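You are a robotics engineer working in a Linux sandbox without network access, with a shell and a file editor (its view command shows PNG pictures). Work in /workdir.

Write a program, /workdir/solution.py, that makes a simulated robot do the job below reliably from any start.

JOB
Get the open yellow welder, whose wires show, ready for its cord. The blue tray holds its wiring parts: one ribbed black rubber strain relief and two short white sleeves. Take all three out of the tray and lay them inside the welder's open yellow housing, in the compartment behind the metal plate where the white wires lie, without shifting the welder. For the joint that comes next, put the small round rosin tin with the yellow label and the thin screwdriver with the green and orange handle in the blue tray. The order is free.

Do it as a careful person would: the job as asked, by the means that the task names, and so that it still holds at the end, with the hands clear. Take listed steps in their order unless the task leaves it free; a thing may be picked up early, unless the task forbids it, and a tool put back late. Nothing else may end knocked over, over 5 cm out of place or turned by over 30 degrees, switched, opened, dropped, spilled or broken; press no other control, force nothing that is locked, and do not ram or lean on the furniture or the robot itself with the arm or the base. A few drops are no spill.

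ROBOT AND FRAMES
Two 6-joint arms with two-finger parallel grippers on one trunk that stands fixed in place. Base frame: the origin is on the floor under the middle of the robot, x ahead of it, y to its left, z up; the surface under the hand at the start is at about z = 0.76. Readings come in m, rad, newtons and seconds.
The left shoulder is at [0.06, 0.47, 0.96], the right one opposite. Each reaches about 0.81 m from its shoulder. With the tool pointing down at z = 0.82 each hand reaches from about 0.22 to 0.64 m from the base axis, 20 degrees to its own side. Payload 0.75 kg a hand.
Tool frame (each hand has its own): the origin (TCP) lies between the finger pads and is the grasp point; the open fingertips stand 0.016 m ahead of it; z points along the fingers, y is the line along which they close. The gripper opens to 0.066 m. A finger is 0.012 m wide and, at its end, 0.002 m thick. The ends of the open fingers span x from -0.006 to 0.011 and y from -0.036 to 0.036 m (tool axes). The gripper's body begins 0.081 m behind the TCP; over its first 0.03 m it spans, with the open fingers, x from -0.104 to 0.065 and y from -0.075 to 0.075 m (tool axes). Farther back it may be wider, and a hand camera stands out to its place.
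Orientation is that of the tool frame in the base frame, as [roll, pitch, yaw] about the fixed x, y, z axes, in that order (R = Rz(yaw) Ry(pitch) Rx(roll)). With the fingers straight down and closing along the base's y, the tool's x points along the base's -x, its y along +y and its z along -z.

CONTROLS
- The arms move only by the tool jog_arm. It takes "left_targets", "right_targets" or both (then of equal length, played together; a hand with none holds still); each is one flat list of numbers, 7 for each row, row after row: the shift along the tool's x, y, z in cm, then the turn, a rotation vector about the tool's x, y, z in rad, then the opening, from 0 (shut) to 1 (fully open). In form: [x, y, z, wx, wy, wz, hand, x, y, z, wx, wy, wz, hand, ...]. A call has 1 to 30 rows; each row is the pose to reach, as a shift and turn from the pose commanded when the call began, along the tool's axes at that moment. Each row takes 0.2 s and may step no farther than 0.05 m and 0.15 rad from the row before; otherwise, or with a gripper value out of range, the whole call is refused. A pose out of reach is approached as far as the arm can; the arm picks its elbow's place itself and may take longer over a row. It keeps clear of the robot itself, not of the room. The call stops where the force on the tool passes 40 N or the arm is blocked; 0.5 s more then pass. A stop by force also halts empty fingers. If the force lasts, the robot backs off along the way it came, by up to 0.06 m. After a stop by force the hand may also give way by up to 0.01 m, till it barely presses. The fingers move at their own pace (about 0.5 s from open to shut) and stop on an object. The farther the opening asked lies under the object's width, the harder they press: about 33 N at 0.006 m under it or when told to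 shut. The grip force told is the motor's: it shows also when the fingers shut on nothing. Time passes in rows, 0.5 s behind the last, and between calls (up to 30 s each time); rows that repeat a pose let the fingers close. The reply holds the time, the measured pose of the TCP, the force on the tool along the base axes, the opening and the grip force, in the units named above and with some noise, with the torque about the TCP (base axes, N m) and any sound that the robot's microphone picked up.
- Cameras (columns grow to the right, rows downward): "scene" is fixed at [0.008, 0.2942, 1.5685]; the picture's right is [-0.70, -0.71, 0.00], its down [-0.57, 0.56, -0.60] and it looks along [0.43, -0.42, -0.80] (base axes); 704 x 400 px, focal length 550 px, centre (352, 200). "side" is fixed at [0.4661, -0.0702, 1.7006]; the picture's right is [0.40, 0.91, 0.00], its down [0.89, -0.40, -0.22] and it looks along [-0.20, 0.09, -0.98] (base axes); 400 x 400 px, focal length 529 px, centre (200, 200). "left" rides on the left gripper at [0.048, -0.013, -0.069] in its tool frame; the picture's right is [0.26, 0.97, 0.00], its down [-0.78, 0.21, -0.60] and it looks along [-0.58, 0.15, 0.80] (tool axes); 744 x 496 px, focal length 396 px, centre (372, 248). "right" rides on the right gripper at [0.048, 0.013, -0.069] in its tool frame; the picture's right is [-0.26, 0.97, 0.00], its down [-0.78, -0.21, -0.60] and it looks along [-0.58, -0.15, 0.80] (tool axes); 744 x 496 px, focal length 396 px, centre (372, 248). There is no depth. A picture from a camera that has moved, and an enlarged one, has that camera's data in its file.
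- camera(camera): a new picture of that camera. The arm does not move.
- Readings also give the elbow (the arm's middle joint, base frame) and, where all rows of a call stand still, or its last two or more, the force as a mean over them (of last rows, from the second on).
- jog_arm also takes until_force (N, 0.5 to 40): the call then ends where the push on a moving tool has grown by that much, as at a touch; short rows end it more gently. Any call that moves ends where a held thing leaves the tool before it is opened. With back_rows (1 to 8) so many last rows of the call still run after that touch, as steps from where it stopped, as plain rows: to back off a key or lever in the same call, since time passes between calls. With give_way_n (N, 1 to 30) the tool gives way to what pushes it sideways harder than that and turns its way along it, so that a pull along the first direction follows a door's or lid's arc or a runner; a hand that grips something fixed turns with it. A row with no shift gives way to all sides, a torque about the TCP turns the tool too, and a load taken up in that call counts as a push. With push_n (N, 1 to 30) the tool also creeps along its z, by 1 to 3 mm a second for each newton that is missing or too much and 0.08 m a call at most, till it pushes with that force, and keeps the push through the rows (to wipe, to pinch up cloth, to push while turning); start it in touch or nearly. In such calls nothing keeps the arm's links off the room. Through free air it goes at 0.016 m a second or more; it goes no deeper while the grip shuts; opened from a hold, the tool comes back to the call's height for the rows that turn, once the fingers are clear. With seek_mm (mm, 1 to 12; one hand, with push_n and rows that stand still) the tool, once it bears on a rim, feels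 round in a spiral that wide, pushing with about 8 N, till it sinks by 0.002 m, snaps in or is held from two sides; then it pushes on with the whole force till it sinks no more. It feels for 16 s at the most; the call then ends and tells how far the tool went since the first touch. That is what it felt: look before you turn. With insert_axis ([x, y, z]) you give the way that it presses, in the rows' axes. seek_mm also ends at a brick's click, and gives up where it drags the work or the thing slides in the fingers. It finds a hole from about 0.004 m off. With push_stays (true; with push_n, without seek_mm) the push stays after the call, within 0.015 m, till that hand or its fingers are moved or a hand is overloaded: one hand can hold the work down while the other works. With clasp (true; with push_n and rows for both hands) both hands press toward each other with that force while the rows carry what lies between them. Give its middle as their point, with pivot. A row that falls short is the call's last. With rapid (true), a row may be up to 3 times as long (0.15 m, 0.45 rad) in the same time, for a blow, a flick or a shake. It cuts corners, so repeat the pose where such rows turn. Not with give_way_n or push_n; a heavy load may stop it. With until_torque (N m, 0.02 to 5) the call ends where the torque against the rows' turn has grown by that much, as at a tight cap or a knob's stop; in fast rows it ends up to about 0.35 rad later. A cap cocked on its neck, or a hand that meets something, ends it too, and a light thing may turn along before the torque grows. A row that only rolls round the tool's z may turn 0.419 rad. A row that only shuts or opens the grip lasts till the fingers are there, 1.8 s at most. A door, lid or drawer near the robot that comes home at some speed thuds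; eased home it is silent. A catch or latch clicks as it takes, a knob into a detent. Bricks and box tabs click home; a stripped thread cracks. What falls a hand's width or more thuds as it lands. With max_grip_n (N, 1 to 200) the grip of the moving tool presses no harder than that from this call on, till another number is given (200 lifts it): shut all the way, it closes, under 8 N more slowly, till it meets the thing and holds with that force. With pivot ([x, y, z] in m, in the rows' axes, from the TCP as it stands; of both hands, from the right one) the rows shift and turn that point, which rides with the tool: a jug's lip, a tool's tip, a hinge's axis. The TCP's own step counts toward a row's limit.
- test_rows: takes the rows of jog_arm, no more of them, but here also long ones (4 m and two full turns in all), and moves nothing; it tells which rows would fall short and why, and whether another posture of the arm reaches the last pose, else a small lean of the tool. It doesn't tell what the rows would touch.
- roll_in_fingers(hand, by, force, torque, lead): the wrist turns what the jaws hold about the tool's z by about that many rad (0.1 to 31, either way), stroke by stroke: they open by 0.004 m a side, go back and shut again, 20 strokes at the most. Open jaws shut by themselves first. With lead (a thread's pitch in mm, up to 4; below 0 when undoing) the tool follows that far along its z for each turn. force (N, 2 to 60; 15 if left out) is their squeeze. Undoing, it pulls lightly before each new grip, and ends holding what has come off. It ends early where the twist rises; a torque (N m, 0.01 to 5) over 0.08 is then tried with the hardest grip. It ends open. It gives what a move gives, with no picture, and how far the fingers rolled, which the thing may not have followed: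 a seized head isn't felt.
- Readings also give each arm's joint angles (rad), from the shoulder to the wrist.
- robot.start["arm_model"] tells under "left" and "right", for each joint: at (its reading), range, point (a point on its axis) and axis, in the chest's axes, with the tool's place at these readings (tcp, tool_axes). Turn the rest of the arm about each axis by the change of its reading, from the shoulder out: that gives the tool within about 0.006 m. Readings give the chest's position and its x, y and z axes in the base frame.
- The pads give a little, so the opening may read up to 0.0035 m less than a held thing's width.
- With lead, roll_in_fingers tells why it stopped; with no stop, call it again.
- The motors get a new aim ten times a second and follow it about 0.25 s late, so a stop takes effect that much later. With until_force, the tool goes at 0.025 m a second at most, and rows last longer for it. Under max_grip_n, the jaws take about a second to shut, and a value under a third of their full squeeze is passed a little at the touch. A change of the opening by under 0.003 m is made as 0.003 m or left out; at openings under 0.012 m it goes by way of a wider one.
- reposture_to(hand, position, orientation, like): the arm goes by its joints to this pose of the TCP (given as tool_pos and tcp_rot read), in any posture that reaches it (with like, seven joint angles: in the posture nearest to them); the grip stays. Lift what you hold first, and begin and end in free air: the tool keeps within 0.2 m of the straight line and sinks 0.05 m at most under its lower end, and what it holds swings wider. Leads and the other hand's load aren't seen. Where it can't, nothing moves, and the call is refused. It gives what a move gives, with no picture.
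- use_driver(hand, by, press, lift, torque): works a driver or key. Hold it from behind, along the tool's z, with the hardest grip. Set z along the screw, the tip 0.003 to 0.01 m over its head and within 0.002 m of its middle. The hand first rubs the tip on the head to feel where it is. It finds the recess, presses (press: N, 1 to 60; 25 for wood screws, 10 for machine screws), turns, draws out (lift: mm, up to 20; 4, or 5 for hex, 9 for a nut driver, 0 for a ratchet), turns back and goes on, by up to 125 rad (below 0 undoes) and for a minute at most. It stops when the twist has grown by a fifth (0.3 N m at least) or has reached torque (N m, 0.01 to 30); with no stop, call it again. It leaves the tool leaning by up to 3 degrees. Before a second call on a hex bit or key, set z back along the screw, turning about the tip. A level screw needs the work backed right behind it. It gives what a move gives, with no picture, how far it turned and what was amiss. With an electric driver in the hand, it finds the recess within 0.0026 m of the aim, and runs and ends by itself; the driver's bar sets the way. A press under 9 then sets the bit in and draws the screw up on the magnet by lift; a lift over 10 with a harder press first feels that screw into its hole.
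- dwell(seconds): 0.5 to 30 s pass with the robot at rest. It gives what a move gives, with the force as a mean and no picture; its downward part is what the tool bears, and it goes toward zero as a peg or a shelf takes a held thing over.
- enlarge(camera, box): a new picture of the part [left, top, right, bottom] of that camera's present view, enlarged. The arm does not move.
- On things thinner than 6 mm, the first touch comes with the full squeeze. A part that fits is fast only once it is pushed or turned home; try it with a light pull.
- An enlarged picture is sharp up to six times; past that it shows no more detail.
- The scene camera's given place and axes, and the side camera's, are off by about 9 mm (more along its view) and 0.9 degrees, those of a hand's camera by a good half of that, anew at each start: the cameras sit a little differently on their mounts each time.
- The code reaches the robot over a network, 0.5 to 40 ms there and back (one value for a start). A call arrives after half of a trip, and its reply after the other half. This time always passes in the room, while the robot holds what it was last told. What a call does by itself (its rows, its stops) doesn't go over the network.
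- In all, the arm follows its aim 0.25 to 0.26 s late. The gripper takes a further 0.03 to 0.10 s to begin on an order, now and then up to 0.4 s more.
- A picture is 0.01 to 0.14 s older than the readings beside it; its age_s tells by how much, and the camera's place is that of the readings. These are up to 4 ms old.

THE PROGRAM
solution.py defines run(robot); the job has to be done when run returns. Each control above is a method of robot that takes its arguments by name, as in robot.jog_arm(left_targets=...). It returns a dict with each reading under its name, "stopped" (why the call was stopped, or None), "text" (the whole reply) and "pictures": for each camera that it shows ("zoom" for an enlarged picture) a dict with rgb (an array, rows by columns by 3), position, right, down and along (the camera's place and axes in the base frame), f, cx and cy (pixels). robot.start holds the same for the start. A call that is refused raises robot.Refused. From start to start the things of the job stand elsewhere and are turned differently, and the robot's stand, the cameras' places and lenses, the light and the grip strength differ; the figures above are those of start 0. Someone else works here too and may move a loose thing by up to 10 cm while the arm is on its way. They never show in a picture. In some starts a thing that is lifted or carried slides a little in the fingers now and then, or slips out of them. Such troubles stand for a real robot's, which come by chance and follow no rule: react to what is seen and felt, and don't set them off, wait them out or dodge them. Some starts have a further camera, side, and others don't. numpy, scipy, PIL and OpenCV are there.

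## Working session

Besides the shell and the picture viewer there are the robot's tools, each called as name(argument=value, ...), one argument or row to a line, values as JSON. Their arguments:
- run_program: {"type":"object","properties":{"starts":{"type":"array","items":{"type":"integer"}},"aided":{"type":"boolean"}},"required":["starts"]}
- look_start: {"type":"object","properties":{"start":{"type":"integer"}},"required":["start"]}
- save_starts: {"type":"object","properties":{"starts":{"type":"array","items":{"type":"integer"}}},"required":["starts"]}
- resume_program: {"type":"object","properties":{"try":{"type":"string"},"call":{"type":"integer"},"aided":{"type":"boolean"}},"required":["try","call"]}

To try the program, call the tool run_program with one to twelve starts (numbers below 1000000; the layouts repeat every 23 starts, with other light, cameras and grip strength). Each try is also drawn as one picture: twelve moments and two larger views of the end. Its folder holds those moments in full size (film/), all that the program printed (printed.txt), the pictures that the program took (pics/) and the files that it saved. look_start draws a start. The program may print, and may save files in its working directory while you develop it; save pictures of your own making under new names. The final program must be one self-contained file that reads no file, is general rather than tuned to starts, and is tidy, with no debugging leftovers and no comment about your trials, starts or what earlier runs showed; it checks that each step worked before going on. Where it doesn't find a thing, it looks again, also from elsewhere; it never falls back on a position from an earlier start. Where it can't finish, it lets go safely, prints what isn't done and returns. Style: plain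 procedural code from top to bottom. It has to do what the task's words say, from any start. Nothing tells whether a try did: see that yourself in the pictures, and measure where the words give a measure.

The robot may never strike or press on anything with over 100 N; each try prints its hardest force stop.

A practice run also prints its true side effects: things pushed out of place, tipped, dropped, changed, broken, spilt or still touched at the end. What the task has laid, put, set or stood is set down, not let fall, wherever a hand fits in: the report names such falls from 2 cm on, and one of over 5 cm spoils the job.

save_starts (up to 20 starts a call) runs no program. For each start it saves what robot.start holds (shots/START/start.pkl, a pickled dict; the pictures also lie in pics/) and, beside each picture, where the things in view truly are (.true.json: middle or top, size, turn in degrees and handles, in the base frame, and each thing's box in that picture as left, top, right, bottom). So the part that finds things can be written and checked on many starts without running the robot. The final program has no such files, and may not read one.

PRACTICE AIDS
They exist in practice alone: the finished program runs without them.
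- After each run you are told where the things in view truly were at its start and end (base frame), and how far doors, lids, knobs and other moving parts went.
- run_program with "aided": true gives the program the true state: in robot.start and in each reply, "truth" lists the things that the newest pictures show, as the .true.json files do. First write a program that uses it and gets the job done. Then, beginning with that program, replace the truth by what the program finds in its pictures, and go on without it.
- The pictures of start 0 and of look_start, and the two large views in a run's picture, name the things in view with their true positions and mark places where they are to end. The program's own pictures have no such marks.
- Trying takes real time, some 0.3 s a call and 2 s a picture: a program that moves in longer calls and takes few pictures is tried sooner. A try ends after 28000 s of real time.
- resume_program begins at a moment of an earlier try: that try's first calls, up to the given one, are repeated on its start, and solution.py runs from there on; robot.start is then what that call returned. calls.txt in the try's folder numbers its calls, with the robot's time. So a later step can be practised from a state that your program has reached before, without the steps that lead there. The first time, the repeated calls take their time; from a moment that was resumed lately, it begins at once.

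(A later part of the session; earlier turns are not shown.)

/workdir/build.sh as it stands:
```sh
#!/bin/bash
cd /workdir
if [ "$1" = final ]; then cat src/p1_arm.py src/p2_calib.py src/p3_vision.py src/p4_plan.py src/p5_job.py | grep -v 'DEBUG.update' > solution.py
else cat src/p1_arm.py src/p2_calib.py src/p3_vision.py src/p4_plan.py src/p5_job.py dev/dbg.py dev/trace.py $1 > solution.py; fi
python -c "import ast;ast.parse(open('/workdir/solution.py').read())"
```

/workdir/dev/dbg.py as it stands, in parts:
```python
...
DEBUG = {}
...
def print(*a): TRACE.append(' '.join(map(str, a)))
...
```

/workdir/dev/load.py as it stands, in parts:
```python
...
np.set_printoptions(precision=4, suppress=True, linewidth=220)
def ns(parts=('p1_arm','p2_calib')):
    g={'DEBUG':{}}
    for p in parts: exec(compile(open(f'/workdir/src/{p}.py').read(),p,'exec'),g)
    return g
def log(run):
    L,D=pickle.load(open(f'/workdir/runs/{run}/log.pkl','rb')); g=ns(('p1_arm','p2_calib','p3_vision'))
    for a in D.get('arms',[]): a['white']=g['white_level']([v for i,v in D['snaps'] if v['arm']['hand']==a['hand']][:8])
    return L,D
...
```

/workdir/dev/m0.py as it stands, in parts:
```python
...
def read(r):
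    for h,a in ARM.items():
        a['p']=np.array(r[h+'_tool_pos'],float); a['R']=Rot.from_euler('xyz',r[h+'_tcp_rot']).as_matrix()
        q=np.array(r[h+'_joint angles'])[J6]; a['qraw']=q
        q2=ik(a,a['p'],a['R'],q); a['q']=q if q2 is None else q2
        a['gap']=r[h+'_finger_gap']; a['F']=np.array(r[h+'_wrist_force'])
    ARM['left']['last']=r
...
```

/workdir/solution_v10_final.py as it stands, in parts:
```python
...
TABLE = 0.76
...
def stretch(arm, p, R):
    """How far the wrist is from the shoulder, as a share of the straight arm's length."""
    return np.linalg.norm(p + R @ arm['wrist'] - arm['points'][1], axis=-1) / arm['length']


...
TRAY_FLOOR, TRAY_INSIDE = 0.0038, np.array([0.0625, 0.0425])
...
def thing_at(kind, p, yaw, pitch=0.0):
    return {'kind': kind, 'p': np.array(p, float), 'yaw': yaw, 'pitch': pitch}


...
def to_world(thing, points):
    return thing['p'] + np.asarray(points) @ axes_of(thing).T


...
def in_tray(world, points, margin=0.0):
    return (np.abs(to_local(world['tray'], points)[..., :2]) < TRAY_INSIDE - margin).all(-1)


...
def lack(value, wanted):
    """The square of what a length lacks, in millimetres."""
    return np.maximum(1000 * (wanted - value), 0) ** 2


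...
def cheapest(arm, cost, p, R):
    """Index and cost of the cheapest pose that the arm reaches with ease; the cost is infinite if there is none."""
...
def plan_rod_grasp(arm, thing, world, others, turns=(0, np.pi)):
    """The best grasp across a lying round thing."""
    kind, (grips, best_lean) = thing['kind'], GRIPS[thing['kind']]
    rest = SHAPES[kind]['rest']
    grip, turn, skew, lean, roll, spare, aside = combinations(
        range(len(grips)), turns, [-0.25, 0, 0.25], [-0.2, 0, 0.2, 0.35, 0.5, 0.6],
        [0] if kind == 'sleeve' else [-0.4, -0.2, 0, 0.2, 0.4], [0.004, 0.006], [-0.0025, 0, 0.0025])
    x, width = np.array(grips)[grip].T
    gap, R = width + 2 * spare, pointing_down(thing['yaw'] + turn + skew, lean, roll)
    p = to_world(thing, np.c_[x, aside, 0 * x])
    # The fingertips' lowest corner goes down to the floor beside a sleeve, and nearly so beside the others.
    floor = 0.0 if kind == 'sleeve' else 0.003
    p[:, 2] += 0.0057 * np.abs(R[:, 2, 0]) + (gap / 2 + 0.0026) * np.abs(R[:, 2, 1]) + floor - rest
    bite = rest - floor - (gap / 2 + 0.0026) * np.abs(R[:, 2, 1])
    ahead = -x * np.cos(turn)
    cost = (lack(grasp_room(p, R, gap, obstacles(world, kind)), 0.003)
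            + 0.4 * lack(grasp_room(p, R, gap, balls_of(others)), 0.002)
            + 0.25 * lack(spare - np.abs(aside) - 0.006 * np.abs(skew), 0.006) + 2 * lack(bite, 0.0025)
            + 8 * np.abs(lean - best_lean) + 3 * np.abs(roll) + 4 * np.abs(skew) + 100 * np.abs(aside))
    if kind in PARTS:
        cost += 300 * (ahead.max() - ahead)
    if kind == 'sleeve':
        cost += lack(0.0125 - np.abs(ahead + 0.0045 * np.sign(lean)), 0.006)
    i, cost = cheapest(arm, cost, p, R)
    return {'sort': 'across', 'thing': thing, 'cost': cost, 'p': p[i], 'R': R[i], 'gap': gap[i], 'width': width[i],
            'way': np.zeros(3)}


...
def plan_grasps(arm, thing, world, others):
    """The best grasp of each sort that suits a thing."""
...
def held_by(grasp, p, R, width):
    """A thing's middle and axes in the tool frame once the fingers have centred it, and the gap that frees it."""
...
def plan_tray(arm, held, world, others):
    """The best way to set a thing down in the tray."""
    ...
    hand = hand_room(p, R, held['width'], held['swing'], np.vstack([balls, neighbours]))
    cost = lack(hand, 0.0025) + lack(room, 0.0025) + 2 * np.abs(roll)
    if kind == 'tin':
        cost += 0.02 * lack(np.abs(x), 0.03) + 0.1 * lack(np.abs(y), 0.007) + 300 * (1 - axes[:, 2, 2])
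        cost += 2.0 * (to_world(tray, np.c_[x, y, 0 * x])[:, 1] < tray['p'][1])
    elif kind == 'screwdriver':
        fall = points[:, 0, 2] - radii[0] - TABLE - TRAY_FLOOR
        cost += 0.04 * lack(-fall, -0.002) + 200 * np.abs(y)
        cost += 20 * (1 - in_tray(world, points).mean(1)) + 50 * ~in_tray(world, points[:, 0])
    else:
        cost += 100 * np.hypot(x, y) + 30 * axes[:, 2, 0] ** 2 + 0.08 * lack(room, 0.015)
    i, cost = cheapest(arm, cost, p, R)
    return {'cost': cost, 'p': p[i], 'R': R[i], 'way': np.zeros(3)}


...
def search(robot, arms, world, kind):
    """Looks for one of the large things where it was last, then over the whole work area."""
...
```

View /workdir/view/a.png

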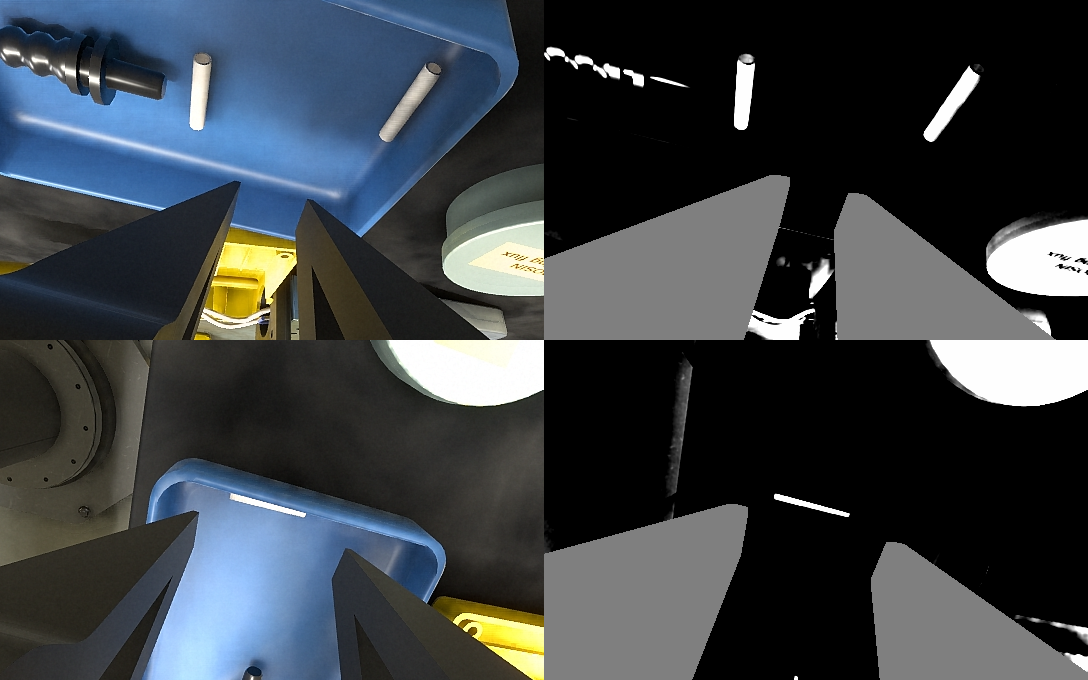

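```bash
cd /workdir && python - <<'E'
import glob,re
for f in sorted(glob.glob('runs/0[2-5]*/trace.txt')):
    if int(f[5:8])<27: continue
    L=open(f).read().split('\n')
    for i,l in enumerate(L):
        m=re.search(r'plan_compartment cost ([\d.]+) at (.*)',l)
        if not m: continue
        pk=[x for x in L[:i] if 'pick_up' in x]; hv=[x for x in L[:i] if 'hover True' in x]
        if not pk: continue
        rest=[]
        for x in L[i+1:]:
            rest.append(x)
            if 'set_down' in x: break
        wm=[x.split('moved')[1] for x in rest if 'welder moved' in x]; re_='REGRASP' if any('plan_tray' in x for x in rest) else ''
        if float(m[1])>7.9 or wm: print(f[5:-10],' '.join(pk[-1].split()[2:-4]),re.search(r' R\[[^]]*\]',hv[-1])[0],'cost',m[1],m[2],re_,wm)
E
```

```text
027_start23 strain relief across 12 centre [-13.6,  R[-1.62, 0.6, -0.2] cost 14.5 [-15.0, -2.0, 26.2]  []
027_start23 strain relief across 21 centre [-4.1,  R[-1.13, 0.35, -0.0] cost 19.4 [-15.0, -4.0, 36.9]  []
027_start23 sleeve across 49 centre [3.7,  R[0.21, 0.5, -0.0] cost 30.9 [-15.0, 0.0, 23.9] REGRASP []
027_start23 sleeve across 2 centre [-0.7,  R[0.0, 0.5, -0.0] cost 9.9 [-15.0, -2.0, 25.2]  [' [1.0, 0.0, 2.0]']
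027_start24 sleeve across 2 centre [-2.0,  R[0.0, 0.5, -0.0] cost 11.6 [-9.0, 2.0, 23.3]  []
027_start24 sleeve across 8 centre [-7.7,  R[-2.89, 0.0, -0.0] cost 28.2 [-15.0, 2.0, 29.3]  []
027_start24 strain relief across 10 centre [-15.0,  R[-1.57, 0.6, -0.0] cost 14.9 [-12.0, -0.0, 25.9]  []
027_start24 strain relief across 35 centre [-16.4,  R[-1.46, 0.6, -0.4] cost 11.6 [-12.0, 4.0, 25.8]  []
027_start25 sleeve across 38 centre [-0.0,  R[-2.81, 0.5, -0.0] cost 6.3 [-15.0, 4.0, 24.7]  [' [6.0, 0.0, 3.0]']
029_start26 sleeve across 8 centre [-8.5, -0.0, -1.5]  R[-2.85, 0.0, -0.0] cost 14.5 [-9.0, -0.0, 24.1]  []
029_start30 sleeve across 9 centre [-8.6, 0.0, -1.6]  R[2.95, 0.0, -0.0] cost 15.7 [-9.0, 2.0, 25.0]  []
029_start30 strain relief across 14 centre [-8.2, 0.0, 1.7]  R[-1.5, 0.5, -0.0] cost 12.7 [-15.0, 0.0, 25.1]  []
031_start106 sleeve across 2 centre [-2.2, 0.0, 0.0]  R[0.0, 0.5, -0.0] cost 8.7 [-15.0, 4.0, 26.0]  []
031_start106 sleeve across 6 centre [-2.4, -0.0, 0.6]  R[-0.27, 0.5, -0.0] cost 8.0 [-12.0, 4.0, 24.2]  []
031_start116 sleeve across 2 centre [-2.4, 0.0, 1.0]  R[0.0, 0.5, -0.0] cost 10.1 [-12.0, 2.0, 24.5]  []
031_start116 sleeve across 6 centre [-1.8, -0.0, 0.7]  R[-0.02, 0.5, -0.0] cost 9.6 [-12.0, 2.0, 24.2]  []
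031_start116 strain relief across 10 centre [-14.2, -0.0, 7.9]  R[-1.57, 0.6, -0.0] cost 14.3 [-12.0, 0.0, 25.9]  []
032_start33 sleeve across 8 centre [-7.0, 0.0, -2.7]  R[0.08, 0.0, -0.0] cost 15.0 [-12.0, 4.0, 25.3]  []
032_start34 sleeve across 8 centre [-8.5, -0.0, -0.9]  R[-2.89, 0.0, -0.0] cost 13.5 [-9.0, 2.0, 25.0]  []
032_start35 sleeve across 76 centre [9.3, -0.0, -2.2]  R[-0.64, 0.0, -0.0] cost 22.5 [-15.0, 4.0, 29.8] REGRASP []
032_start35 strain relief across 24 centre [16.5, -0.0, -7.1]  R[-1.29, 0.5, -0.2] cost 50.8 [-15.0, -4.0, 35.1] REGRASP []
032_start37 sleeve across 4 centre [2.0, 0.0, -1.9]  R[0.04, 0.35, -0.0] cost 12.7 [-15.0, 2.0, 24.4]  []
032_start37 sleeve across 2 centre [-1.4, 0.0, -0.0]  R[-0.81, 0.5, -0.0] cost 8.7 [-15.0, 4.0, 25.1]  []
034_start122 sleeve across 9 centre [-9.1, 0.0, -1.5]  R[2.91, 0.0, -0.0] cost 15.4 [-9.0, 2.0, 25.0]  []
034_start129 sleeve across 9 centre [-1.8, -0.0, 0.5]  R[-0.04, 0.5, -0.0] cost 8.0 [-12.0, 2.0, 24.3]  []
035_start38 sleeve across 3 centre [2.2, -0.0, -0.9]  R[-1.64, 0.5, -0.0] cost 9.5 [-15.0, 2.0, 24.8]  []
035_start38 strain relief across 0 centre [-14.8, 0.0, 8.3]  R[-2.37, 0.6, -0.0] cost 3.0 [-9.0, 4.0, 23.3]  [' [9.0, 7.0, 3.0]', ' [7.0, -4.0, 8.0]']
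036_start45 sleeve across 6 centre [-3.0, -0.0, -0.6]  R[-2.6, 0.35, -0.0] cost 9.1 [-12.0, 2.0, 23.5]  []
036_start53 strain relief across 3 centre [-14.4, -0.0, 1.9]  R[-1.47, 0.35, -0.0] cost 15.7 [-15.0, 2.0, 25.2]  []
038_start138 sleeve across 8 centre [-7.5, -0.0, -2.5]  R[-2.87, 0.0, -0.0] cost 17.3 [-9.0, 2.0, 24.0]  []
052_start150 sleeve across 8 centre [-7.4, -0.0, -1.5]  R[-2.87, 0.0, -0.0] cost 14.1 [-9.0, 2.0, 23.7]  [' [6.0, -1.0, 3.0]']
052_start173 sleeve across 8 centre [-7.9, -0.0, -1.7]  R[-2.89, 0.0, -0.0] cost 16.6 [-9.0, 2.0, 23.8]  []
```

```bash
cd /workdir && cat > solution.py <<'E'
def run(robot):
    s = robot.start
    print([(t['name'], t['centre'], t['yaw']) for t in s.get('truth', []) if 'screwd' in t['name']], s['right_tool_pos'], s['right_tcp_rot'], s['right_finger_gap'])
    robot.camera(camera='right'); robot.enlarge(camera='scene', box=[200, 150, 420, 330])
E
```

```text
(no output)
```

resume_program(
  try="051_start173",
  call=237,
  aided=true,
)

```text
start 173: the program ran to its end; ended at 473 s after 2 calls; force stops 0; side effects: small driver is still touched; picture: runs/053_start173/film.png
truly, at the start (base frame, m): spare strain relief middle [0.42, 0.03, 0.772], turned -90.0 degrees; open welder middle [0.522, 0.114, 0.786], turned -90.0 degrees; insulating sleeve middle [0.42, 0.06, 0.766], turned 0.0 degrees; insulating sleeve middle [0.42, 0.085, 0.766], turned 0.0 degrees; rosin tin middle [0.44, 0.19, 0.77], turned -90.0 degrees; parts tray middle [0.415, 0.059, 0.772], turned -90.0 degrees; small screwdriver middle [0.4, -0.135, 0.766], turned -85.0 degrees; rosin tin lid middle [0.44, 0.19, 0.779], turned -90.0 degrees; heater plate middle [0.697, -0.159, 0.771], turned -92.0 degrees
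truly, at the end (base frame, m): spare strain relief middle [0.538, 0.098, 0.776], turned -1.0 degrees; open welder middle [0.522, 0.114, 0.786], turned -90.0 degrees; insulating sleeve middle [0.547, 0.099, 0.767], turned -157.0 degrees; insulating sleeve middle [0.541, 0.086, 0.771], turned -3.0 degrees; rosin tin middle [0.41, 0.079, 0.774], turned -75.0 degrees; parts tray middle [0.414, 0.063, 0.772], turned -89.0 degrees; small screwdriver middle [0.391, 0.074, 0.791], turned 106.0 degrees; rosin tin lid middle [0.41, 0.079, 0.783], turned -75.0 degrees; heater plate middle [0.697, -0.159, 0.771], turned -92.0 degrees; housing cover middle [0.748, 0.194, 0.808], turned -86.0 degrees; housing cover middle [0.817, 0.028, 0.773], turned -82.0 degrees; heater plate middle [0.766, -0.176, 0.771], turned -90.0 degrees
truly, parts that move: pliers handle turns from 0 (shut) to 28 (open) degrees: 0 at the start, 0 to 0 on the way, 0 at the end
[('small screwdriver', [0.391, 0.074, 0.791], 106.0)] [0.401, 0.0327, 0.8035] [2.808, 0.058, 1.909] 0.0125
```

resume_program(
  try="051_start173",
  call=238,
  aided=true,
)

```text
start 173: the program ran to its end; ended at 474 s after 2 calls; force stops 0; side effects: small driver is still touched; picture: runs/054_start173/film.png
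truly, at the start (base frame, m): spare strain relief middle [0.42, 0.03, 0.772], turned -90.0 degrees; open welder middle [0.522, 0.114, 0.786], turned -90.0 degrees; insulating sleeve middle [0.42, 0.06, 0.766], turned 0.0 degrees; insulating sleeve middle [0.42, 0.085, 0.766], turned 0.0 degrees; rosin tin middle [0.44, 0.19, 0.77], turned -90.0 degrees; parts tray middle [0.415, 0.059, 0.772], turned -90.0 degrees; small screwdriver middle [0.4, -0.135, 0.766], turned -85.0 degrees; rosin tin lid middle [0.44, 0.19, 0.779], turned -90.0 degrees; heater plate middle [0.697, -0.159, 0.771], turned -92.0 degrees
truly, at the end (base frame, m): spare strain relief middle [0.538, 0.098, 0.776], turned -1.0 degrees; open welder middle [0.522, 0.114, 0.786], turned -90.0 degrees; insulating sleeve middle [0.541, 0.086, 0.771], turned -3.0 degrees; rosin tin middle [0.41, 0.079, 0.774], turned -75.0 degrees; parts tray middle [0.414, 0.063, 0.772], turned -89.0 degrees; small screwdriver middle [0.386, 0.058, 0.794], turned 129.0 degrees; rosin tin lid middle [0.41, 0.079, 0.783], turned -75.0 degrees; short screw middle [0.685, 0.16, 0.762], turned 20.0 degrees; heater plate middle [0.697, -0.159, 0.771], turned -92.0 degrees; housing cover middle [0.748, 0.194, 0.808], turned -86.0 degrees; housing cover middle [0.817, 0.028, 0.773], turned -82.0 degrees; heater plate middle [0.766, -0.176, 0.771], turned -90.0 degrees
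[('small screwdriver', [0.386, 0.058, 0.794], 129.0)] [0.4008, 0.0315, 0.8036] [2.81, 0.061, 1.909] 0.0176
```

```bash
cd /workdir && cp solution_v10_final.py solution.py && python - <<'E'
import glob,cv2,numpy as np
rows=[]
for r in ('053','054'):
    fs=sorted(glob.glob(f'/workdir/runs/{r}_start173/pics/*.png'))[-2:]; print(fs)
    rows.append(np.hstack([cv2.resize(cv2.imread(f),(560,400)) for f in fs]))
cv2.imwrite('/workdir/view/b.png',np.vstack(rows))
E
```

```text
['/workdir/runs/053_start173/pics/275_right.png', '/workdir/runs/053_start173/pics/276_zoom.png']
['/workdir/runs/054_start173/pics/277_right.png', '/workdir/runs/054_start173/pics/278_zoom.png']
```

View /workdir/view/b.png

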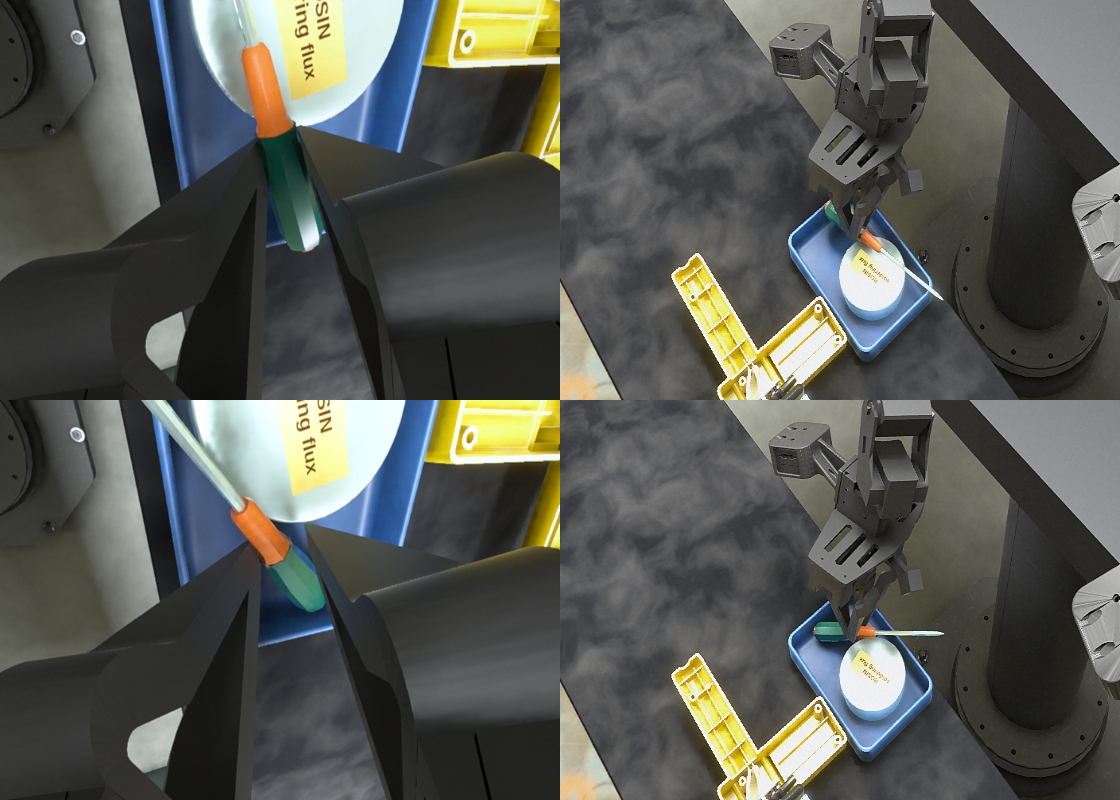

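```bash
cd /workdir && cat > dev/s9.py <<'E'
import sys; sys.path.insert(0,'dev')
from load import *
g={'DEBUG':{}}
for p in ('p1_arm','p2_calib','p3_vision','p4_plan','p5_job'):
    s=open(f'src/{p}.py').read()
    if p=='p4_plan': s=s.replace("    i, cost = cheapest(arm, cost, p, R)\n    return {'cost': cost, 'p': p[i], 'R': R[i], 'way': np.zeros(3)}","    raw=cost; i, cost = cheapest(arm, cost, p, R)\n    DEBUG.update(locals())\n    return {'cost': cost, 'p': p[i], 'R': R[i], 'way': np.zeros(3)}")
    exec(s,g)
globals().update(g)
L,D=log('052_start173'); arm=D['arms'][1]
mm=lambda v:(np.array(v)*1e3).round(1).tolist()
for dx,dy in ((0,0),(-0.05,-0.05),(-0.1,0)):
  for ty,tx in ((0.002,0.016),(0.004,0.016),(0.007,0.017),(0.009,0.019)):
    o=np.array([dx,dy,0]); world={'tried':[]}
    world['tray']=thing_at('tray',np.array([0.418,0.063,TABLE])+o,np.pi/2); world['welder']=thing_at('welder',np.array([0.553,0.087,TABLE])+o,0.0)
    world['tin']=thing_at('tin',to_world(world['tray'],[tx,ty,TRAY_FLOOR]),0); world['screwdriver']=thing_at('screwdriver',[0.404,-0.135,0.767],np.radians(-85))
    gr=min(plan_grasps(arm,world['screwdriver'],world,[]),key=lambda q:q['cost']); held=held_by(gr,gr['p'],gr['R'],0.0145)
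    r=plan_tray(arm,held,world,[]); d=g['DEBUG']; i=d['i']
    print(dx,'tin',mm([tx,ty]),'cost',round(r['cost'],1),'raw',round(d['raw'][i],1),'xy',mm([d['x'][i],d['y'][i]]),'ylr',np.round([d['yaw'][i],d['lean'][i],d['roll'][i]],2).tolist(),'room',mm(d['room'][i]),'hand',mm(d['hand'][i]),'fall',mm(d['fall'][i]),'pitch',round(d['axes'][i][2,0],2),'in',round(in_tray(world,d['points'][i]).mean(),2),'str',round(stretch(arm,r['p'],r['R']),3))
E
python dev/s9.py
```

```text
0 tin [16.0, 2.0] cost 26.3 raw 25.0 xy [11.0, -30.0] ylr [3.07, -0.3, -0.2] room 0.2 hand -0.8 fall 1.0 pitch 0.3 in 0.89 str 0.931
0 tin [16.0, 4.0] cost 16.0 raw 14.8 xy [11.0, -30.0] ylr [3.07, -0.3, -0.2] room 1.4 hand 0.3 fall 1.0 pitch 0.3 in 0.89 str 0.931
0 tin [17.0, 7.0] cost 10.0 raw 8.9 xy [11.0, -28.0] ylr [3.07, -0.3, -0.2] room 2.4 hand 1.6 fall 1.0 pitch 0.3 in 0.89 str 0.929
0 tin [19.0, 9.0] cost 7.8 raw 7.8 xy [11.0, -24.0] ylr [3.14, -0.3, -0.4] room 2.2 hand 2.4 fall 1.0 pitch 0.3 in 0.89 str 0.894
-0.05 tin [16.0, 2.0] cost 18.4 raw 18.4 xy [11.0, -34.0] ylr [2.99, 0.0, -0.2] room 2.4 hand 2.2 fall 16.7 pitch -0.0 in 0.88 str 0.909
-0.05 tin [16.0, 4.0] cost 16.9 raw 16.9 xy [11.0, -30.0] ylr [-0.07, 0.3, 0.2] room 1.4 hand -0.2 fall 1.0 pitch 0.3 in 0.89 str 0.824
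-0.05 tin [17.0, 7.0] cost 8.9 raw 8.9 xy [11.0, -28.0] ylr [3.07, -0.3, -0.2] room 2.4 hand 1.6 fall 1.0 pitch 0.3 in 0.89 str 0.814
-0.05 tin [19.0, 9.0] cost 7.3 raw 7.3 xy [11.0, -26.0] ylr [2.99, -0.3, 0.0] room 2.7 hand 3.0 fall 1.0 pitch 0.3 in 0.89 str 0.842
-0.1 tin [16.0, 2.0] cost 19.2 raw 18.9 xy [11.0, -32.0] ylr [0.0, 0.0, 0.4] room 1.9 hand 2.5 fall 16.7 pitch 0.0 in 0.86 str 0.914
-0.1 tin [16.0, 4.0] cost 16.9 raw 16.9 xy [11.0, -30.0] ylr [-0.07, 0.3, 0.2] room 1.4 hand -0.2 fall 1.0 pitch 0.3 in 0.89 str 0.851
-0.1 tin [17.0, 7.0] cost 8.9 raw 8.9 xy [11.0, -28.0] ylr [3.07, -0.3, -0.2] room 2.4 hand 1.6 fall 1.0 pitch 0.3 in 0.89 str 0.841
-0.1 tin [19.0, 9.0] cost 7.3 raw 7.3 xy [11.0, -26.0] ylr [2.99, -0.3, 0.0] room 2.7 hand 3.0 fall 1.0 pitch 0.3 in 0.89 str 0.862
```

```bash
cd /workdir && python - <<'E'
s=open('src/p4_plan.py').read()
old='''        cost += 20 * (1 - in_tray(world, points).mean(1)) + 50 * ~in_tray(world, points[:, 0])
'''
assert old in s
s=s.replace(old,old+'''        if 'tin' in world:      # laid across the lid, it would tip over the edge and swing round
            cost += lack(np.linalg.norm((points - world['tin']['p'])[..., :2], axis=-1).min(1), 0.031)
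''')
old='''        cost += 300 * (ahead.max() - ahead)
'''
assert old in s
s=s.replace(old,'''        cost += 300 * (ahead.max() - ahead) + 10 * np.abs(lean - best_lean)
''')
open('src/p4_plan.py','w').write(s)
E
sed -i 's/((0.002,0.016),(0.004,0.016),(0.007,0.017),(0.009,0.019))/((-0.003,0.016),(0.001,0.016),(0.003,0.016),(0.007,0.017))/' dev/s9.py; python dev/s9.py | cut -c1-120
./build.sh final; awk 'length>120' solution.py; grep -nE 'DEBUG|truth|open\(' solution.py; diff solution.py solution_v10_final.py; cp solution.py solution_v11_final.py; rm -rf src_v11; cp -r src src_v11
```

```text
0 tin [16.0, -3.0] cost 22.0 raw 20.9 xy [11.0, 32.0] ylr [3.29, -0.3, 0.0] room 1.5 hand -0.9 fall 1.0 pitch 0.3 in 0.8
0 tin [16.0, 1.0] cost 27.9 raw 26.5 xy [11.0, -34.0] ylr [2.99, -0.3, -0.2] room 1.5 hand -1.5 fall 1.0 pitch 0.3 in 0.
0 tin [16.0, 3.0] cost 20.6 raw 19.4 xy [11.0, -30.0] ylr [3.07, -0.3, -0.2] room 0.8 hand -0.3 fall 1.0 pitch 0.3 in 0.
0 tin [17.0, 7.0] cost 10.0 raw 8.9 xy [11.0, -28.0] ylr [3.07, -0.3, -0.2] room 2.4 hand 1.6 fall 1.0 pitch 0.3 in 0.89
-0.05 tin [16.0, -3.0] cost 18.6 raw 18.6 xy [11.0, 32.0] ylr [3.29, 0.0, 0.0] room 1.7 hand 1.8 fall 16.7 pitch 0.0 in 
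-0.05 tin [16.0, 1.0] cost 19.0 raw 19.0 xy [11.0, -34.0] ylr [0.0, 0.0, 0.4] room 2.5 hand 2.5 fall 16.7 pitch 0.0 in 0
-0.05 tin [16.0, 3.0] cost 18.2 raw 18.2 xy [11.0, -32.0] ylr [3.07, 0.0, -0.2] room 2.2 hand 2.0 fall 16.7 pitch 0.0 in
-0.05 tin [17.0, 7.0] cost 8.9 raw 8.9 xy [11.0, -28.0] ylr [3.07, -0.3, -0.2] room 2.4 hand 1.6 fall 1.0 pitch 0.3 in 0
-0.1 tin [16.0, -3.0] cost 19.4 raw 19.4 xy [11.0, 30.0] ylr [3.22, -0.3, 0.2] room 0.8 hand -0.3 fall 1.0 pitch 0.3 in 
-0.1 tin [16.0, 1.0] cost 19.3 raw 19.0 xy [11.0, -34.0] ylr [0.0, 0.0, 0.4] room 2.5 hand 2.5 fall 16.7 pitch 0.0 in 0.
-0.1 tin [16.0, 3.0] cost 18.6 raw 18.6 xy [11.0, -30.0] ylr [0.08, 0.0, 0.4] room 1.6 hand 3.0 fall 16.7 pitch 0.0 in 0
-0.1 tin [17.0, 7.0] cost 8.9 raw 8.9 xy [11.0, -28.0] ylr [3.07, -0.3, -0.2] room 2.4 hand 1.6 fall 1.0 pitch 0.3 in 0.
1022c1022
<         cost += 300 * (ahead.max() - ahead) + 10 * np.abs(lean - best_lean)
---
>         cost += 300 * (ahead.max() - ahead)
1199,1200d1198
<         if 'tin' in world:      # laid across the lid, it would tip over the edge and swing round
<             cost += lack(np.linalg.norm((points - world['tin']['p'])[..., :2], axis=-1).min(1), 0.031)
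```

run_program(
  starts=[196,174,175,176,177,178],
)

```text
start 196: the program ran to its end; ended at 521 s after 258 calls; force stops 0; side effects: none; picture: runs/055_start196/film.png
truly, at the start (base frame, m): spare strain relief middle [0.42, 0.03, 0.772], turned -90.0 degrees; open welder middle [0.523, 0.113, 0.786], turned -90.0 degrees; insulating sleeve middle [0.42, 0.06, 0.766], turned 0.0 degrees; insulating sleeve middle [0.42, 0.085, 0.766], turned 0.0 degrees; rosin tin middle [0.44, 0.19, 0.77], turned -90.0 degrees; parts tray middle [0.415, 0.059, 0.772], turned -90.0 degrees; small screwdriver middle [0.4, -0.136, 0.766], turned -85.0 degrees; rosin tin lid middle [0.44, 0.19, 0.779], turned -90.0 degrees; short screw middle [0.685, 0.16, 0.762], turned 20.0 degrees
truly, at the end (base frame, m): spare strain relief middle [0.537, 0.087, 0.777], turned -3.0 degrees; open welder middle [0.523, 0.113, 0.786], turned -90.0 degrees; insulating sleeve middle [0.539, 0.104, 0.77], turned -2.0 degrees; insulating sleeve middle [0.547, 0.1, 0.767], turned 2.0 degrees; rosin tin middle [0.406, 0.092, 0.774], turned -78.0 degrees; parts tray middle [0.415, 0.071, 0.772], turned -91.0 degrees; small screwdriver middle [0.444, 0.087, 0.781], turned 87.0 degrees; rosin tin lid middle [0.406, 0.092, 0.783], turned -78.0 degrees
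Done.

start 174: the program ran to its end; ended at 573 s after 288 calls; force stops 0; side effects: none; picture: runs/055_start174/film.png
truly, at the start (base frame, m): spare strain relief middle [0.37, -0.02, 0.772], turned -90.0 degrees; open welder middle [0.472, 0.064, 0.786], turned -90.0 degrees; insulating sleeve middle [0.37, 0.01, 0.766], turned 0.0 degrees; insulating sleeve middle [0.37, 0.035, 0.766], turned 0.0 degrees; rosin tin middle [0.39, 0.14, 0.77], turned -90.0 degrees; parts tray middle [0.365, 0.009, 0.772], turned -90.0 degrees; small screwdriver middle [0.391, -0.183, 0.766], turned -149.0 degrees; rosin tin lid middle [0.39, 0.14, 0.779], turned -90.0 degrees; short screw middle [0.635, 0.11, 0.762], turned 20.0 degrees; housing cover middle [0.698, 0.144, 0.808], turned -86.0 degrees
truly, at the end (base frame, m): spare strain relief middle [0.49, 0.038, 0.777], turned 7.0 degrees; open welder middle [0.472, 0.064, 0.786], turned -90.0 degrees; insulating sleeve middle [0.488, 0.025, 0.773], turned 44.0 degrees; insulating sleeve middle [0.492, 0.054, 0.769], turned -2.0 degrees; rosin tin middle [0.357, 0.035, 0.774], turned -79.0 degrees; parts tray middle [0.366, 0.017, 0.772], turned -90.0 degrees; small screwdriver middle [0.395, 0.032, 0.78], turned 83.0 degrees; rosin tin lid middle [0.357, 0.035, 0.783], turned -79.0 degrees; heater plate middle [0.647, -0.209, 0.771], turned -92.0 degrees; short screw middle [0.66, 0.39, 0.762], turned 160.0 degrees
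truly, parts that move: pliers handle turns from 0 (shut) to 28 (open) degrees: 0 at the start, 0 to 0 on the way, 0 at the end
Done.

start 175: the program ran to its end; ended at 499 s after 247 calls; force stops 0; side effects: none; picture: runs/055_start175/film.png
truly, at the start (base frame, m): spare strain relief middle [0.37, -0.02, 0.772], turned -90.0 degrees; open welder middle [0.512, 0.077, 0.786], turned -90.0 degrees; insulating sleeve middle [0.37, 0.01, 0.766], turned 0.0 degrees; insulating sleeve middle [0.37, 0.035, 0.766], turned 0.0 degrees; rosin tin middle [0.39, 0.14, 0.77], turned -90.0 degrees; parts tray middle [0.365, 0.009, 0.772], turned -90.0 degrees; small screwdriver middle [0.522, -0.285, 0.766], turned -65.0 degrees; rosin tin lid middle [0.39, 0.14, 0.779], turned -90.0 degrees; short screw middle [0.635, 0.11, 0.762], turned 20.0 degrees; heater plate middle [0.647, -0.209, 0.771], turned -92.0 degrees; housing cover middle [0.698, 0.144, 0.808], turned -86.0 degrees
truly, at the end (base frame, m): spare strain relief middle [0.528, 0.049, 0.777], turned 11.0 degrees; open welder middle [0.512, 0.077, 0.786], turned -90.0 degrees; insulating sleeve middle [0.532, 0.039, 0.772], turned 33.0 degrees; insulating sleeve middle [0.532, 0.067, 0.769], turned -1.0 degrees; rosin tin middle [0.359, 0.03, 0.774], turned -77.0 degrees; parts tray middle [0.364, 0.015, 0.772], turned -91.0 degrees; small screwdriver middle [0.395, 0.027, 0.78], turned 79.0 degrees; rosin tin lid middle [0.359, 0.03, 0.783], turned -77.0 degrees; heater plate middle [0.647, -0.209, 0.771], turned -92.0 degrees; short screw middle [0.66, 0.39, 0.762], turned 160.0 degrees
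truly, parts that move: pliers handle turns from 0 (shut) to 28 (open) degrees: 0 at the start, 0 to 0 on the way, 0 at the end; parts scale tare button slides from 0 (shut) to 2 (open) mm: -0 at the start, -0 to -0 on the way, -0 at the end
Done.

start 176: the program ran to its end; ended at 526 s after 252 calls; force stops 0; side effects: none; picture: runs/055_start176/film.png
truly, at the start (base frame, m): spare strain relief middle [0.32, 0.03, 0.772], turned -90.0 degrees; open welder middle [0.423, 0.113, 0.786], turned -90.0 degrees; insulating sleeve middle [0.32, 0.06, 0.766], turned 0.0 degrees; insulating sleeve middle [0.32, 0.085, 0.766], turned 0.0 degrees; rosin tin middle [0.34, 0.19, 0.77], turned -90.0 degrees; parts tray middle [0.315, 0.059, 0.772], turned -90.0 degrees; small screwdriver middle [0.472, -0.284, 0.766], turned -91.0 degrees; rosin tin lid middle [0.34, 0.19, 0.779], turned -90.0 degrees; short screw middle [0.585, 0.16, 0.762], turned 20.0 degrees; housing cover middle [0.648, 0.194, 0.808], turned -86.0 degrees; closed welder middle [0.644, 0.268, 0.786], turned -86.0 degrees; housing cover middle [0.717, 0.028, 0.773], turned -82.0 degrees; heater plate middle [0.597, -0.159, 0.771], turned -92.0 degrees
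truly, at the end (base frame, m): spare strain relief middle [0.442, 0.098, 0.775], turned -2.0 degrees; open welder middle [0.423, 0.113, 0.786], turned -90.0 degrees; insulating sleeve middle [0.438, 0.087, 0.772], turned 2.0 degrees; rosin tin middle [0.309, 0.085, 0.774], turned -109.0 degrees; parts tray middle [0.317, 0.068, 0.772], turned -90.0 degrees; small screwdriver middle [0.345, 0.082, 0.78], turned 85.0 degrees; rosin tin lid middle [0.309, 0.085, 0.783], turned -109.0 degrees; short screw middle [0.61, 0.44, 0.762], turned 160.0 degrees; housing cover middle [0.648, 0.194, 0.808], turned -86.0 degrees; heater plate middle [0.597, -0.159, 0.771], turned -92.0 degrees; long-nose pliers middle [0.664, -0.367, 0.766], turned -35.0 degrees; closed welder middle [0.644, 0.268, 0.786], turned -86.0 degrees; pliers handle middle [0.66, -0.33, 0.766], turned to 0.0 degrees (shut 0.0, open 28.0)
truly, parts that move: pliers handle turns from 0 (shut) to 28 (open) degrees: 0 at the start, 0 to 0 on the way, 0 at the end
Done.

start 177: the program ran to its end; ended at 589 s after 282 calls; force stops 0; side effects: none; picture: runs/055_start177/film.png
truly, at the start (base frame, m): spare strain relief middle [0.37, -0.02, 0.772], turned -90.0 degrees; open welder middle [0.472, 0.064, 0.786], turned -90.0 degrees; insulating sleeve middle [0.37, 0.01, 0.766], turned 0.0 degrees; insulating sleeve middle [0.37, 0.035, 0.766], turned 0.0 degrees; rosin tin middle [0.39, 0.14, 0.77], turned -90.0 degrees; parts tray middle [0.365, 0.009, 0.772], turned -90.0 degrees; small screwdriver middle [0.508, -0.209, 0.766], turned -88.0 degrees; rosin tin lid middle [0.39, 0.14, 0.779], turned -90.0 degrees; heater plate middle [0.647, -0.209, 0.771], turned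 -92.0 degrees
truly, at the end (base frame, m): spare strain relief middle [0.489, 0.038, 0.776], turned -2.0 degrees; open welder middle [0.472, 0.064, 0.786], turned -90.0 degrees; insulating sleeve middle [0.492, 0.054, 0.769], turned -2.0 degrees; insulating sleeve middle [0.492, 0.05, 0.77], turned -2.0 degrees; rosin tin middle [0.361, 0.028, 0.774], turned 68.0 degrees; parts tray middle [0.366, 0.012, 0.772], turned -90.0 degrees; small screwdriver middle [0.397, 0.025, 0.78], turned 83.0 degrees; rosin tin lid middle [0.361, 0.028, 0.783], turned 68.0 degrees; heater plate middle [0.647, -0.209, 0.771], turned -92.0 degrees; short screw middle [0.66, 0.39, 0.762], turned 160.0 degrees
truly, parts that move: pliers handle turns from 0 (shut) to 28 (open) degrees: 0 at the start, 0 to 0 on the way, 0 at the end
Done.

start 178: the program ran to its end; ended at 556 s after 282 calls; force stops 0; side effects: none; picture: runs/055_start178/film.png
truly, at the start (base frame, m): spare strain relief middle [0.32, 0.03, 0.772], turned -90.0 degrees; open welder middle [0.423, 0.113, 0.786], turned -90.0 degrees; insulating sleeve middle [0.32, 0.06, 0.766], turned 0.0 degrees; insulating sleeve middle [0.32, 0.085, 0.766], turned 0.0 degrees; rosin tin middle [0.34, 0.19, 0.77], turned -90.0 degrees; parts tray middle [0.315, 0.059, 0.772], turned -90.0 degrees; small screwdriver middle [0.373, -0.138, 0.766], turned 113.0 degrees; rosin tin lid middle [0.34, 0.19, 0.779], turned -90.0 degrees; heater plate middle [0.597, -0.159, 0.771], turned -92.0 degrees; heater plate middle [0.666, -0.177, 0.771], turned -91.0 degrees; short screw middle [0.585, 0.16, 0.762], turned 20.0 degrees
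truly, at the end (base frame, m): spare strain relief middle [0.437, 0.098, 0.775], turned 10.0 degrees; open welder middle [0.423, 0.113, 0.786], turned -90.0 degrees; insulating sleeve middle [0.437, 0.082, 0.773], turned 172.0 degrees; insulating sleeve middle [0.444, 0.086, 0.771], turned -6.0 degrees; rosin tin middle [0.308, 0.083, 0.774], turned -80.0 degrees; parts tray middle [0.315, 0.068, 0.772], turned -89.0 degrees; small screwdriver middle [0.344, 0.082, 0.78], turned 84.0 degrees; rosin tin lid middle [0.308, 0.083, 0.783], turned -80.0 degrees; short screw middle [0.61, 0.44, 0.762], turned 160.0 degrees; short screw middle [0.585, 0.16, 0.762], turned 20.0 degrees; heater plate middle [0.597, -0.159, 0.771], turned -92.0 degrees; long-nose pliers middle [0.664, -0.367, 0.766], turned -35.0 degrees; housing cover middle [0.648, 0.194, 0.808], turned -86.0 degrees; closed welder middle [0.644, 0.268, 0.786], turned -86.0 degrees; pliers handle middle [0.66, -0.33, 0.766], turned to 0.0 degrees (shut 0.0, open 28.0)
truly, parts that move: pliers handle turns from 0 (shut) to 28 (open) degrees: 0 at the start, 0 to 0 on the way, 0 at the end
Done.
```

run_program(
  starts=[179,180,181,182,183,184],
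)

```text
start 179: the program ran to its end; ended at 576 s after 286 calls; force stops 0; side effects: none; picture: runs/056_start179/film.png
truly, at the start (base frame, m): spare strain relief middle [0.42, 0.03, 0.772], turned -90.0 degrees; open welder middle [0.523, 0.113, 0.786], turned -90.0 degrees; insulating sleeve middle [0.42, 0.06, 0.766], turned 0.0 degrees; insulating sleeve middle [0.42, 0.085, 0.766], turned 0.0 degrees; rosin tin middle [0.44, 0.19, 0.77], turned -90.0 degrees; parts tray middle [0.415, 0.059, 0.772], turned -90.0 degrees; small screwdriver middle [0.468, -0.208, 0.766], turned 16.0 degrees; rosin tin lid middle [0.44, 0.19, 0.779], turned -90.0 degrees; short screw middle [0.685, 0.16, 0.762], turned 20.0 degrees; housing cover middle [0.748, 0.194, 0.808], turned -86.0 degrees
truly, at the end (base frame, m): spare strain relief middle [0.539, 0.084, 0.777], turned 2.0 degrees; open welder middle [0.523, 0.113, 0.786], turned -90.0 degrees; insulating sleeve middle [0.537, 0.103, 0.77], turned 4.0 degrees; insulating sleeve middle [0.542, 0.096, 0.77], turned -8.0 degrees; rosin tin middle [0.407, 0.076, 0.774], turned -80.0 degrees; parts tray middle [0.415, 0.058, 0.772], turned -90.0 degrees; small screwdriver middle [0.445, 0.076, 0.781], turned 82.0 degrees; rosin tin lid middle [0.407, 0.076, 0.783], turned -80.0 degrees
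Done.

start 180: the program ran to its end; ended at 530 s after 252 calls; force stops 0; side effects: none; picture: runs/056_start180/film.png
truly, at the start (base frame, m): spare strain relief middle [0.37, 0.03, 0.772], turned -90.0 degrees; open welder middle [0.472, 0.114, 0.786], turned -90.0 degrees; insulating sleeve middle [0.37, 0.06, 0.766], turned 0.0 degrees; insulating sleeve middle [0.37, 0.085, 0.766], turned 0.0 degrees; rosin tin middle [0.39, 0.19, 0.77], turned -90.0 degrees; parts tray middle [0.365, 0.059, 0.772], turned -90.0 degrees; small screwdriver middle [0.387, -0.158, 0.766], turned 28.0 degrees; rosin tin lid middle [0.39, 0.19, 0.779], turned -90.0 degrees; short screw middle [0.635, 0.16, 0.762], turned 20.0 degrees; heater plate middle [0.647, -0.159, 0.771], turned -92.0 degrees; housing cover middle [0.698, 0.194, 0.808], turned -86.0 degrees; closed welder middle [0.694, 0.268, 0.786], turned -86.0 degrees; heater plate middle [0.716, -0.176, 0.771], turned -90.0 degrees
truly, at the end (base frame, m): spare strain relief middle [0.488, 0.092, 0.776], turned -4.0 degrees; open welder middle [0.472, 0.114, 0.786], turned -90.0 degrees; rosin tin middle [0.359, 0.083, 0.774], turned -78.0 degrees; parts tray middle [0.365, 0.067, 0.772], turned -90.0 degrees; small screwdriver middle [0.395, 0.081, 0.78], turned 80.0 degrees; rosin tin lid middle [0.359, 0.083, 0.783], turned -78.0 degrees; short screw middle [0.66, 0.44, 0.762], turned 160.0 degrees; heater plate middle [0.647, -0.159, 0.771], turned -92.0 degrees; long-nose pliers middle [0.714, -0.366, 0.766], turned -35.0 degrees
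truly, parts that move: pliers handle turns from 0 (shut) to 28 (open) degrees: 0 at the start, 0 to 0 on the way, 0 at the end
Done.

start 181: the program ran to its end; ended at 525 s after 256 calls; force stops 0; side effects: none; picture: runs/056_start181/film.png
truly, at the start (base frame, m): spare strain relief middle [0.32, 0.03, 0.772], turned -90.0 degrees; open welder middle [0.422, 0.114, 0.786], turned -90.0 degrees; insulating sleeve middle [0.32, 0.085, 0.766], turned 0.0 degrees; rosin tin middle [0.34, 0.19, 0.77], turned -90.0 degrees; parts tray middle [0.315, 0.059, 0.772], turned -90.0 degrees; small screwdriver middle [0.44, -0.131, 0.766], turned 132.0 degrees; rosin tin lid middle [0.34, 0.19, 0.779], turned -90.0 degrees; heater plate middle [0.597, -0.159, 0.771], turned -92.0 degrees; heater plate middle [0.666, -0.176, 0.771], turned -90.0 degrees; short screw middle [0.585, 0.16, 0.762], turned 20.0 degrees; housing cover middle [0.648, 0.194, 0.808], turned -86.0 degrees
truly, at the end (base frame, m): spare strain relief middle [0.437, 0.096, 0.776], turned 8.0 degrees; open welder middle [0.422, 0.114, 0.786], turned -90.0 degrees; rosin tin middle [0.312, 0.076, 0.774], turned -95.0 degrees; parts tray middle [0.316, 0.058, 0.772], turned -91.0 degrees; small screwdriver middle [0.349, 0.073, 0.78], turned 79.0 degrees; rosin tin lid middle [0.312, 0.076, 0.783], turned -95.0 degrees; short screw middle [0.61, 0.44, 0.762], turned 160.0 degrees; long-nose pliers middle [0.664, -0.366, 0.766], turned -35.0 degrees; heater plate middle [0.597, -0.159, 0.771], turned -92.0 degrees; housing cover middle [0.648, 0.194, 0.808], turned -86.0 degrees; closed welder middle [0.644, 0.268, 0.786], turned -86.0 degrees; pliers handle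 middle [0.66, -0.33, 0.766], turned to 0.0 degrees (shut 0.0, open 28.0)
truly, parts that move: pliers handle turns from 0 (shut) to 28 (open) degrees: 0 at the start, 0 to 0 on the way, 0 at the end; parts scale tare button slides from 0 (shut) to 2 (open) mm: -0 at the start, -0 to -0 on the way, -0 at the end
Done.

start 182: the program ran to its end; ended at 507 s after 251 calls; force stops 0; side effects: none; picture: runs/056_start182/film.png
truly, at the start (base frame, m): spare strain relief middle [0.37, -0.02, 0.772], turned -90.0 degrees; open welder middle [0.473, 0.063, 0.786], turned -90.0 degrees; insulating sleeve middle [0.37, 0.01, 0.766], turned 0.0 degrees; insulating sleeve middle [0.37, 0.035, 0.766], turned 0.0 degrees; rosin tin middle [0.39, 0.14, 0.77], turned -90.0 degrees; parts tray middle [0.365, 0.009, 0.772], turned -90.0 degrees; small screwdriver middle [0.462, -0.224, 0.766], turned -125.0 degrees; rosin tin lid middle [0.39, 0.14, 0.779], turned -90.0 degrees; short screw middle [0.635, 0.11, 0.762], turned 20.0 degrees; heater plate middle [0.647, -0.209, 0.771], turned -92.0 degrees; housing cover middle [0.698, 0.144, 0.808], turned -86.0 degrees
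truly, at the end (base frame, m): spare strain relief middle [0.489, 0.038, 0.777], turned 4.0 degrees; open welder middle [0.473, 0.063, 0.786], turned -90.0 degrees; insulating sleeve middle [0.494, 0.027, 0.772], turned 26.0 degrees; rosin tin middle [0.356, 0.042, 0.774], turned -43.0 degrees; parts tray middle [0.364, 0.025, 0.772], turned -90.0 degrees; small screwdriver middle [0.394, 0.04, 0.78], turned 83.0 degrees; rosin tin lid middle [0.356, 0.042, 0.783], turned -43.0 degrees; heater plate middle [0.647, -0.209, 0.771], turned -92.0 degrees; short screw middle [0.66, 0.39, 0.762], turned 160.0 degrees
truly, parts that move: pliers handle turns from 0 (shut) to 28 (open) degrees: 0 at the start, 0 to 0 on the way, 0 at the end
Done.

start 183: the program ran to its end; ended at 513 s after 250 calls; force stops 0; side effects: none; picture: runs/056_start183/film.png
truly, at the start (base frame, m): spare strain relief middle [0.37, -0.02, 0.772], turned -90.0 degrees; open welder middle [0.473, 0.063, 0.786], turned -90.0 degrees; insulating sleeve middle [0.37, 0.01, 0.766], turned 0.0 degrees; insulating sleeve middle [0.37, 0.035, 0.766], turned 0.0 degrees; rosin tin middle [0.39, 0.14, 0.77], turned -90.0 degrees; parts tray middle [0.365, 0.009, 0.772], turned -90.0 degrees; small screwdriver middle [0.453, -0.156, 0.766], turned -174.0 degrees; rosin tin lid middle [0.39, 0.14, 0.779], turned -90.0 degrees; heater plate middle [0.647, -0.209, 0.771], turned -92.0 degrees
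truly, at the end (base frame, m): spare strain relief middle [0.49, 0.038, 0.778], turned 10.0 degrees; open welder middle [0.473, 0.063, 0.786], turned -90.0 degrees; insulating sleeve middle [0.488, 0.03, 0.772], turned 14.0 degrees; insulating sleeve middle [0.488, 0.044, 0.771], turned 21.0 degrees; rosin tin middle [0.359, 0.025, 0.774], turned -77.0 degrees; parts tray middle [0.365, 0.009, 0.772], turned -90.0 degrees; small screwdriver middle [0.395, 0.025, 0.781], turned 81.0 degrees; rosin tin lid middle [0.359, 0.025, 0.783], turned -77.0 degrees; heater plate middle [0.647, -0.209, 0.771], turned -92.0 degrees; short screw middle [0.66, 0.39, 0.762], turned 160.0 degrees
truly, parts that move: pliers handle turns from 0 (shut) to 28 (open) degrees: 0 at the start, 0 to 0 on the way, 0 at the end
Done.

start 184: the program ran to its end; ended at 535 s after 263 calls; force stops 0; side effects: none; picture: runs/056_start184/film.png
truly, at the start (base frame, m): spare strain relief middle [0.37, -0.02, 0.772], turned -90.0 degrees; open welder middle [0.473, 0.063, 0.786], turned -90.0 degrees; insulating sleeve middle [0.37, 0.01, 0.766], turned 0.0 degrees; insulating sleeve middle [0.37, 0.035, 0.766], turned 0.0 degrees; rosin tin middle [0.39, 0.14, 0.77], turned -90.0 degrees; parts tray middle [0.365, 0.009, 0.772], turned -90.0 degrees; small screwdriver middle [0.437, -0.19, 0.766], turned -82.0 degrees; rosin tin lid middle [0.39, 0.14, 0.779], turned -90.0 degrees; heater plate middle [0.647, -0.209, 0.771], turned -92.0 degrees
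truly, at the end (base frame, m): spare strain relief middle [0.491, 0.039, 0.78], turned 7.0 degrees; open welder middle [0.473, 0.063, 0.786], turned -90.0 degrees; rosin tin middle [0.359, 0.028, 0.774], turned -77.0 degrees; parts tray middle [0.366, 0.01, 0.772], turned -90.0 degrees; small screwdriver middle [0.396, 0.023, 0.78], turned 78.0 degrees; rosin tin lid middle [0.359, 0.028, 0.783], turned -77.0 degrees; heater plate middle [0.647, -0.209, 0.771], turned -92.0 degrees; short screw middle [0.66, 0.39, 0.762], turned 160.0 degrees
truly, parts that move: pliers handle turns from 0 (shut) to 28 (open) degrees: 0 at the start, 0 to 0 on the way, 0 at the end
Done.
```

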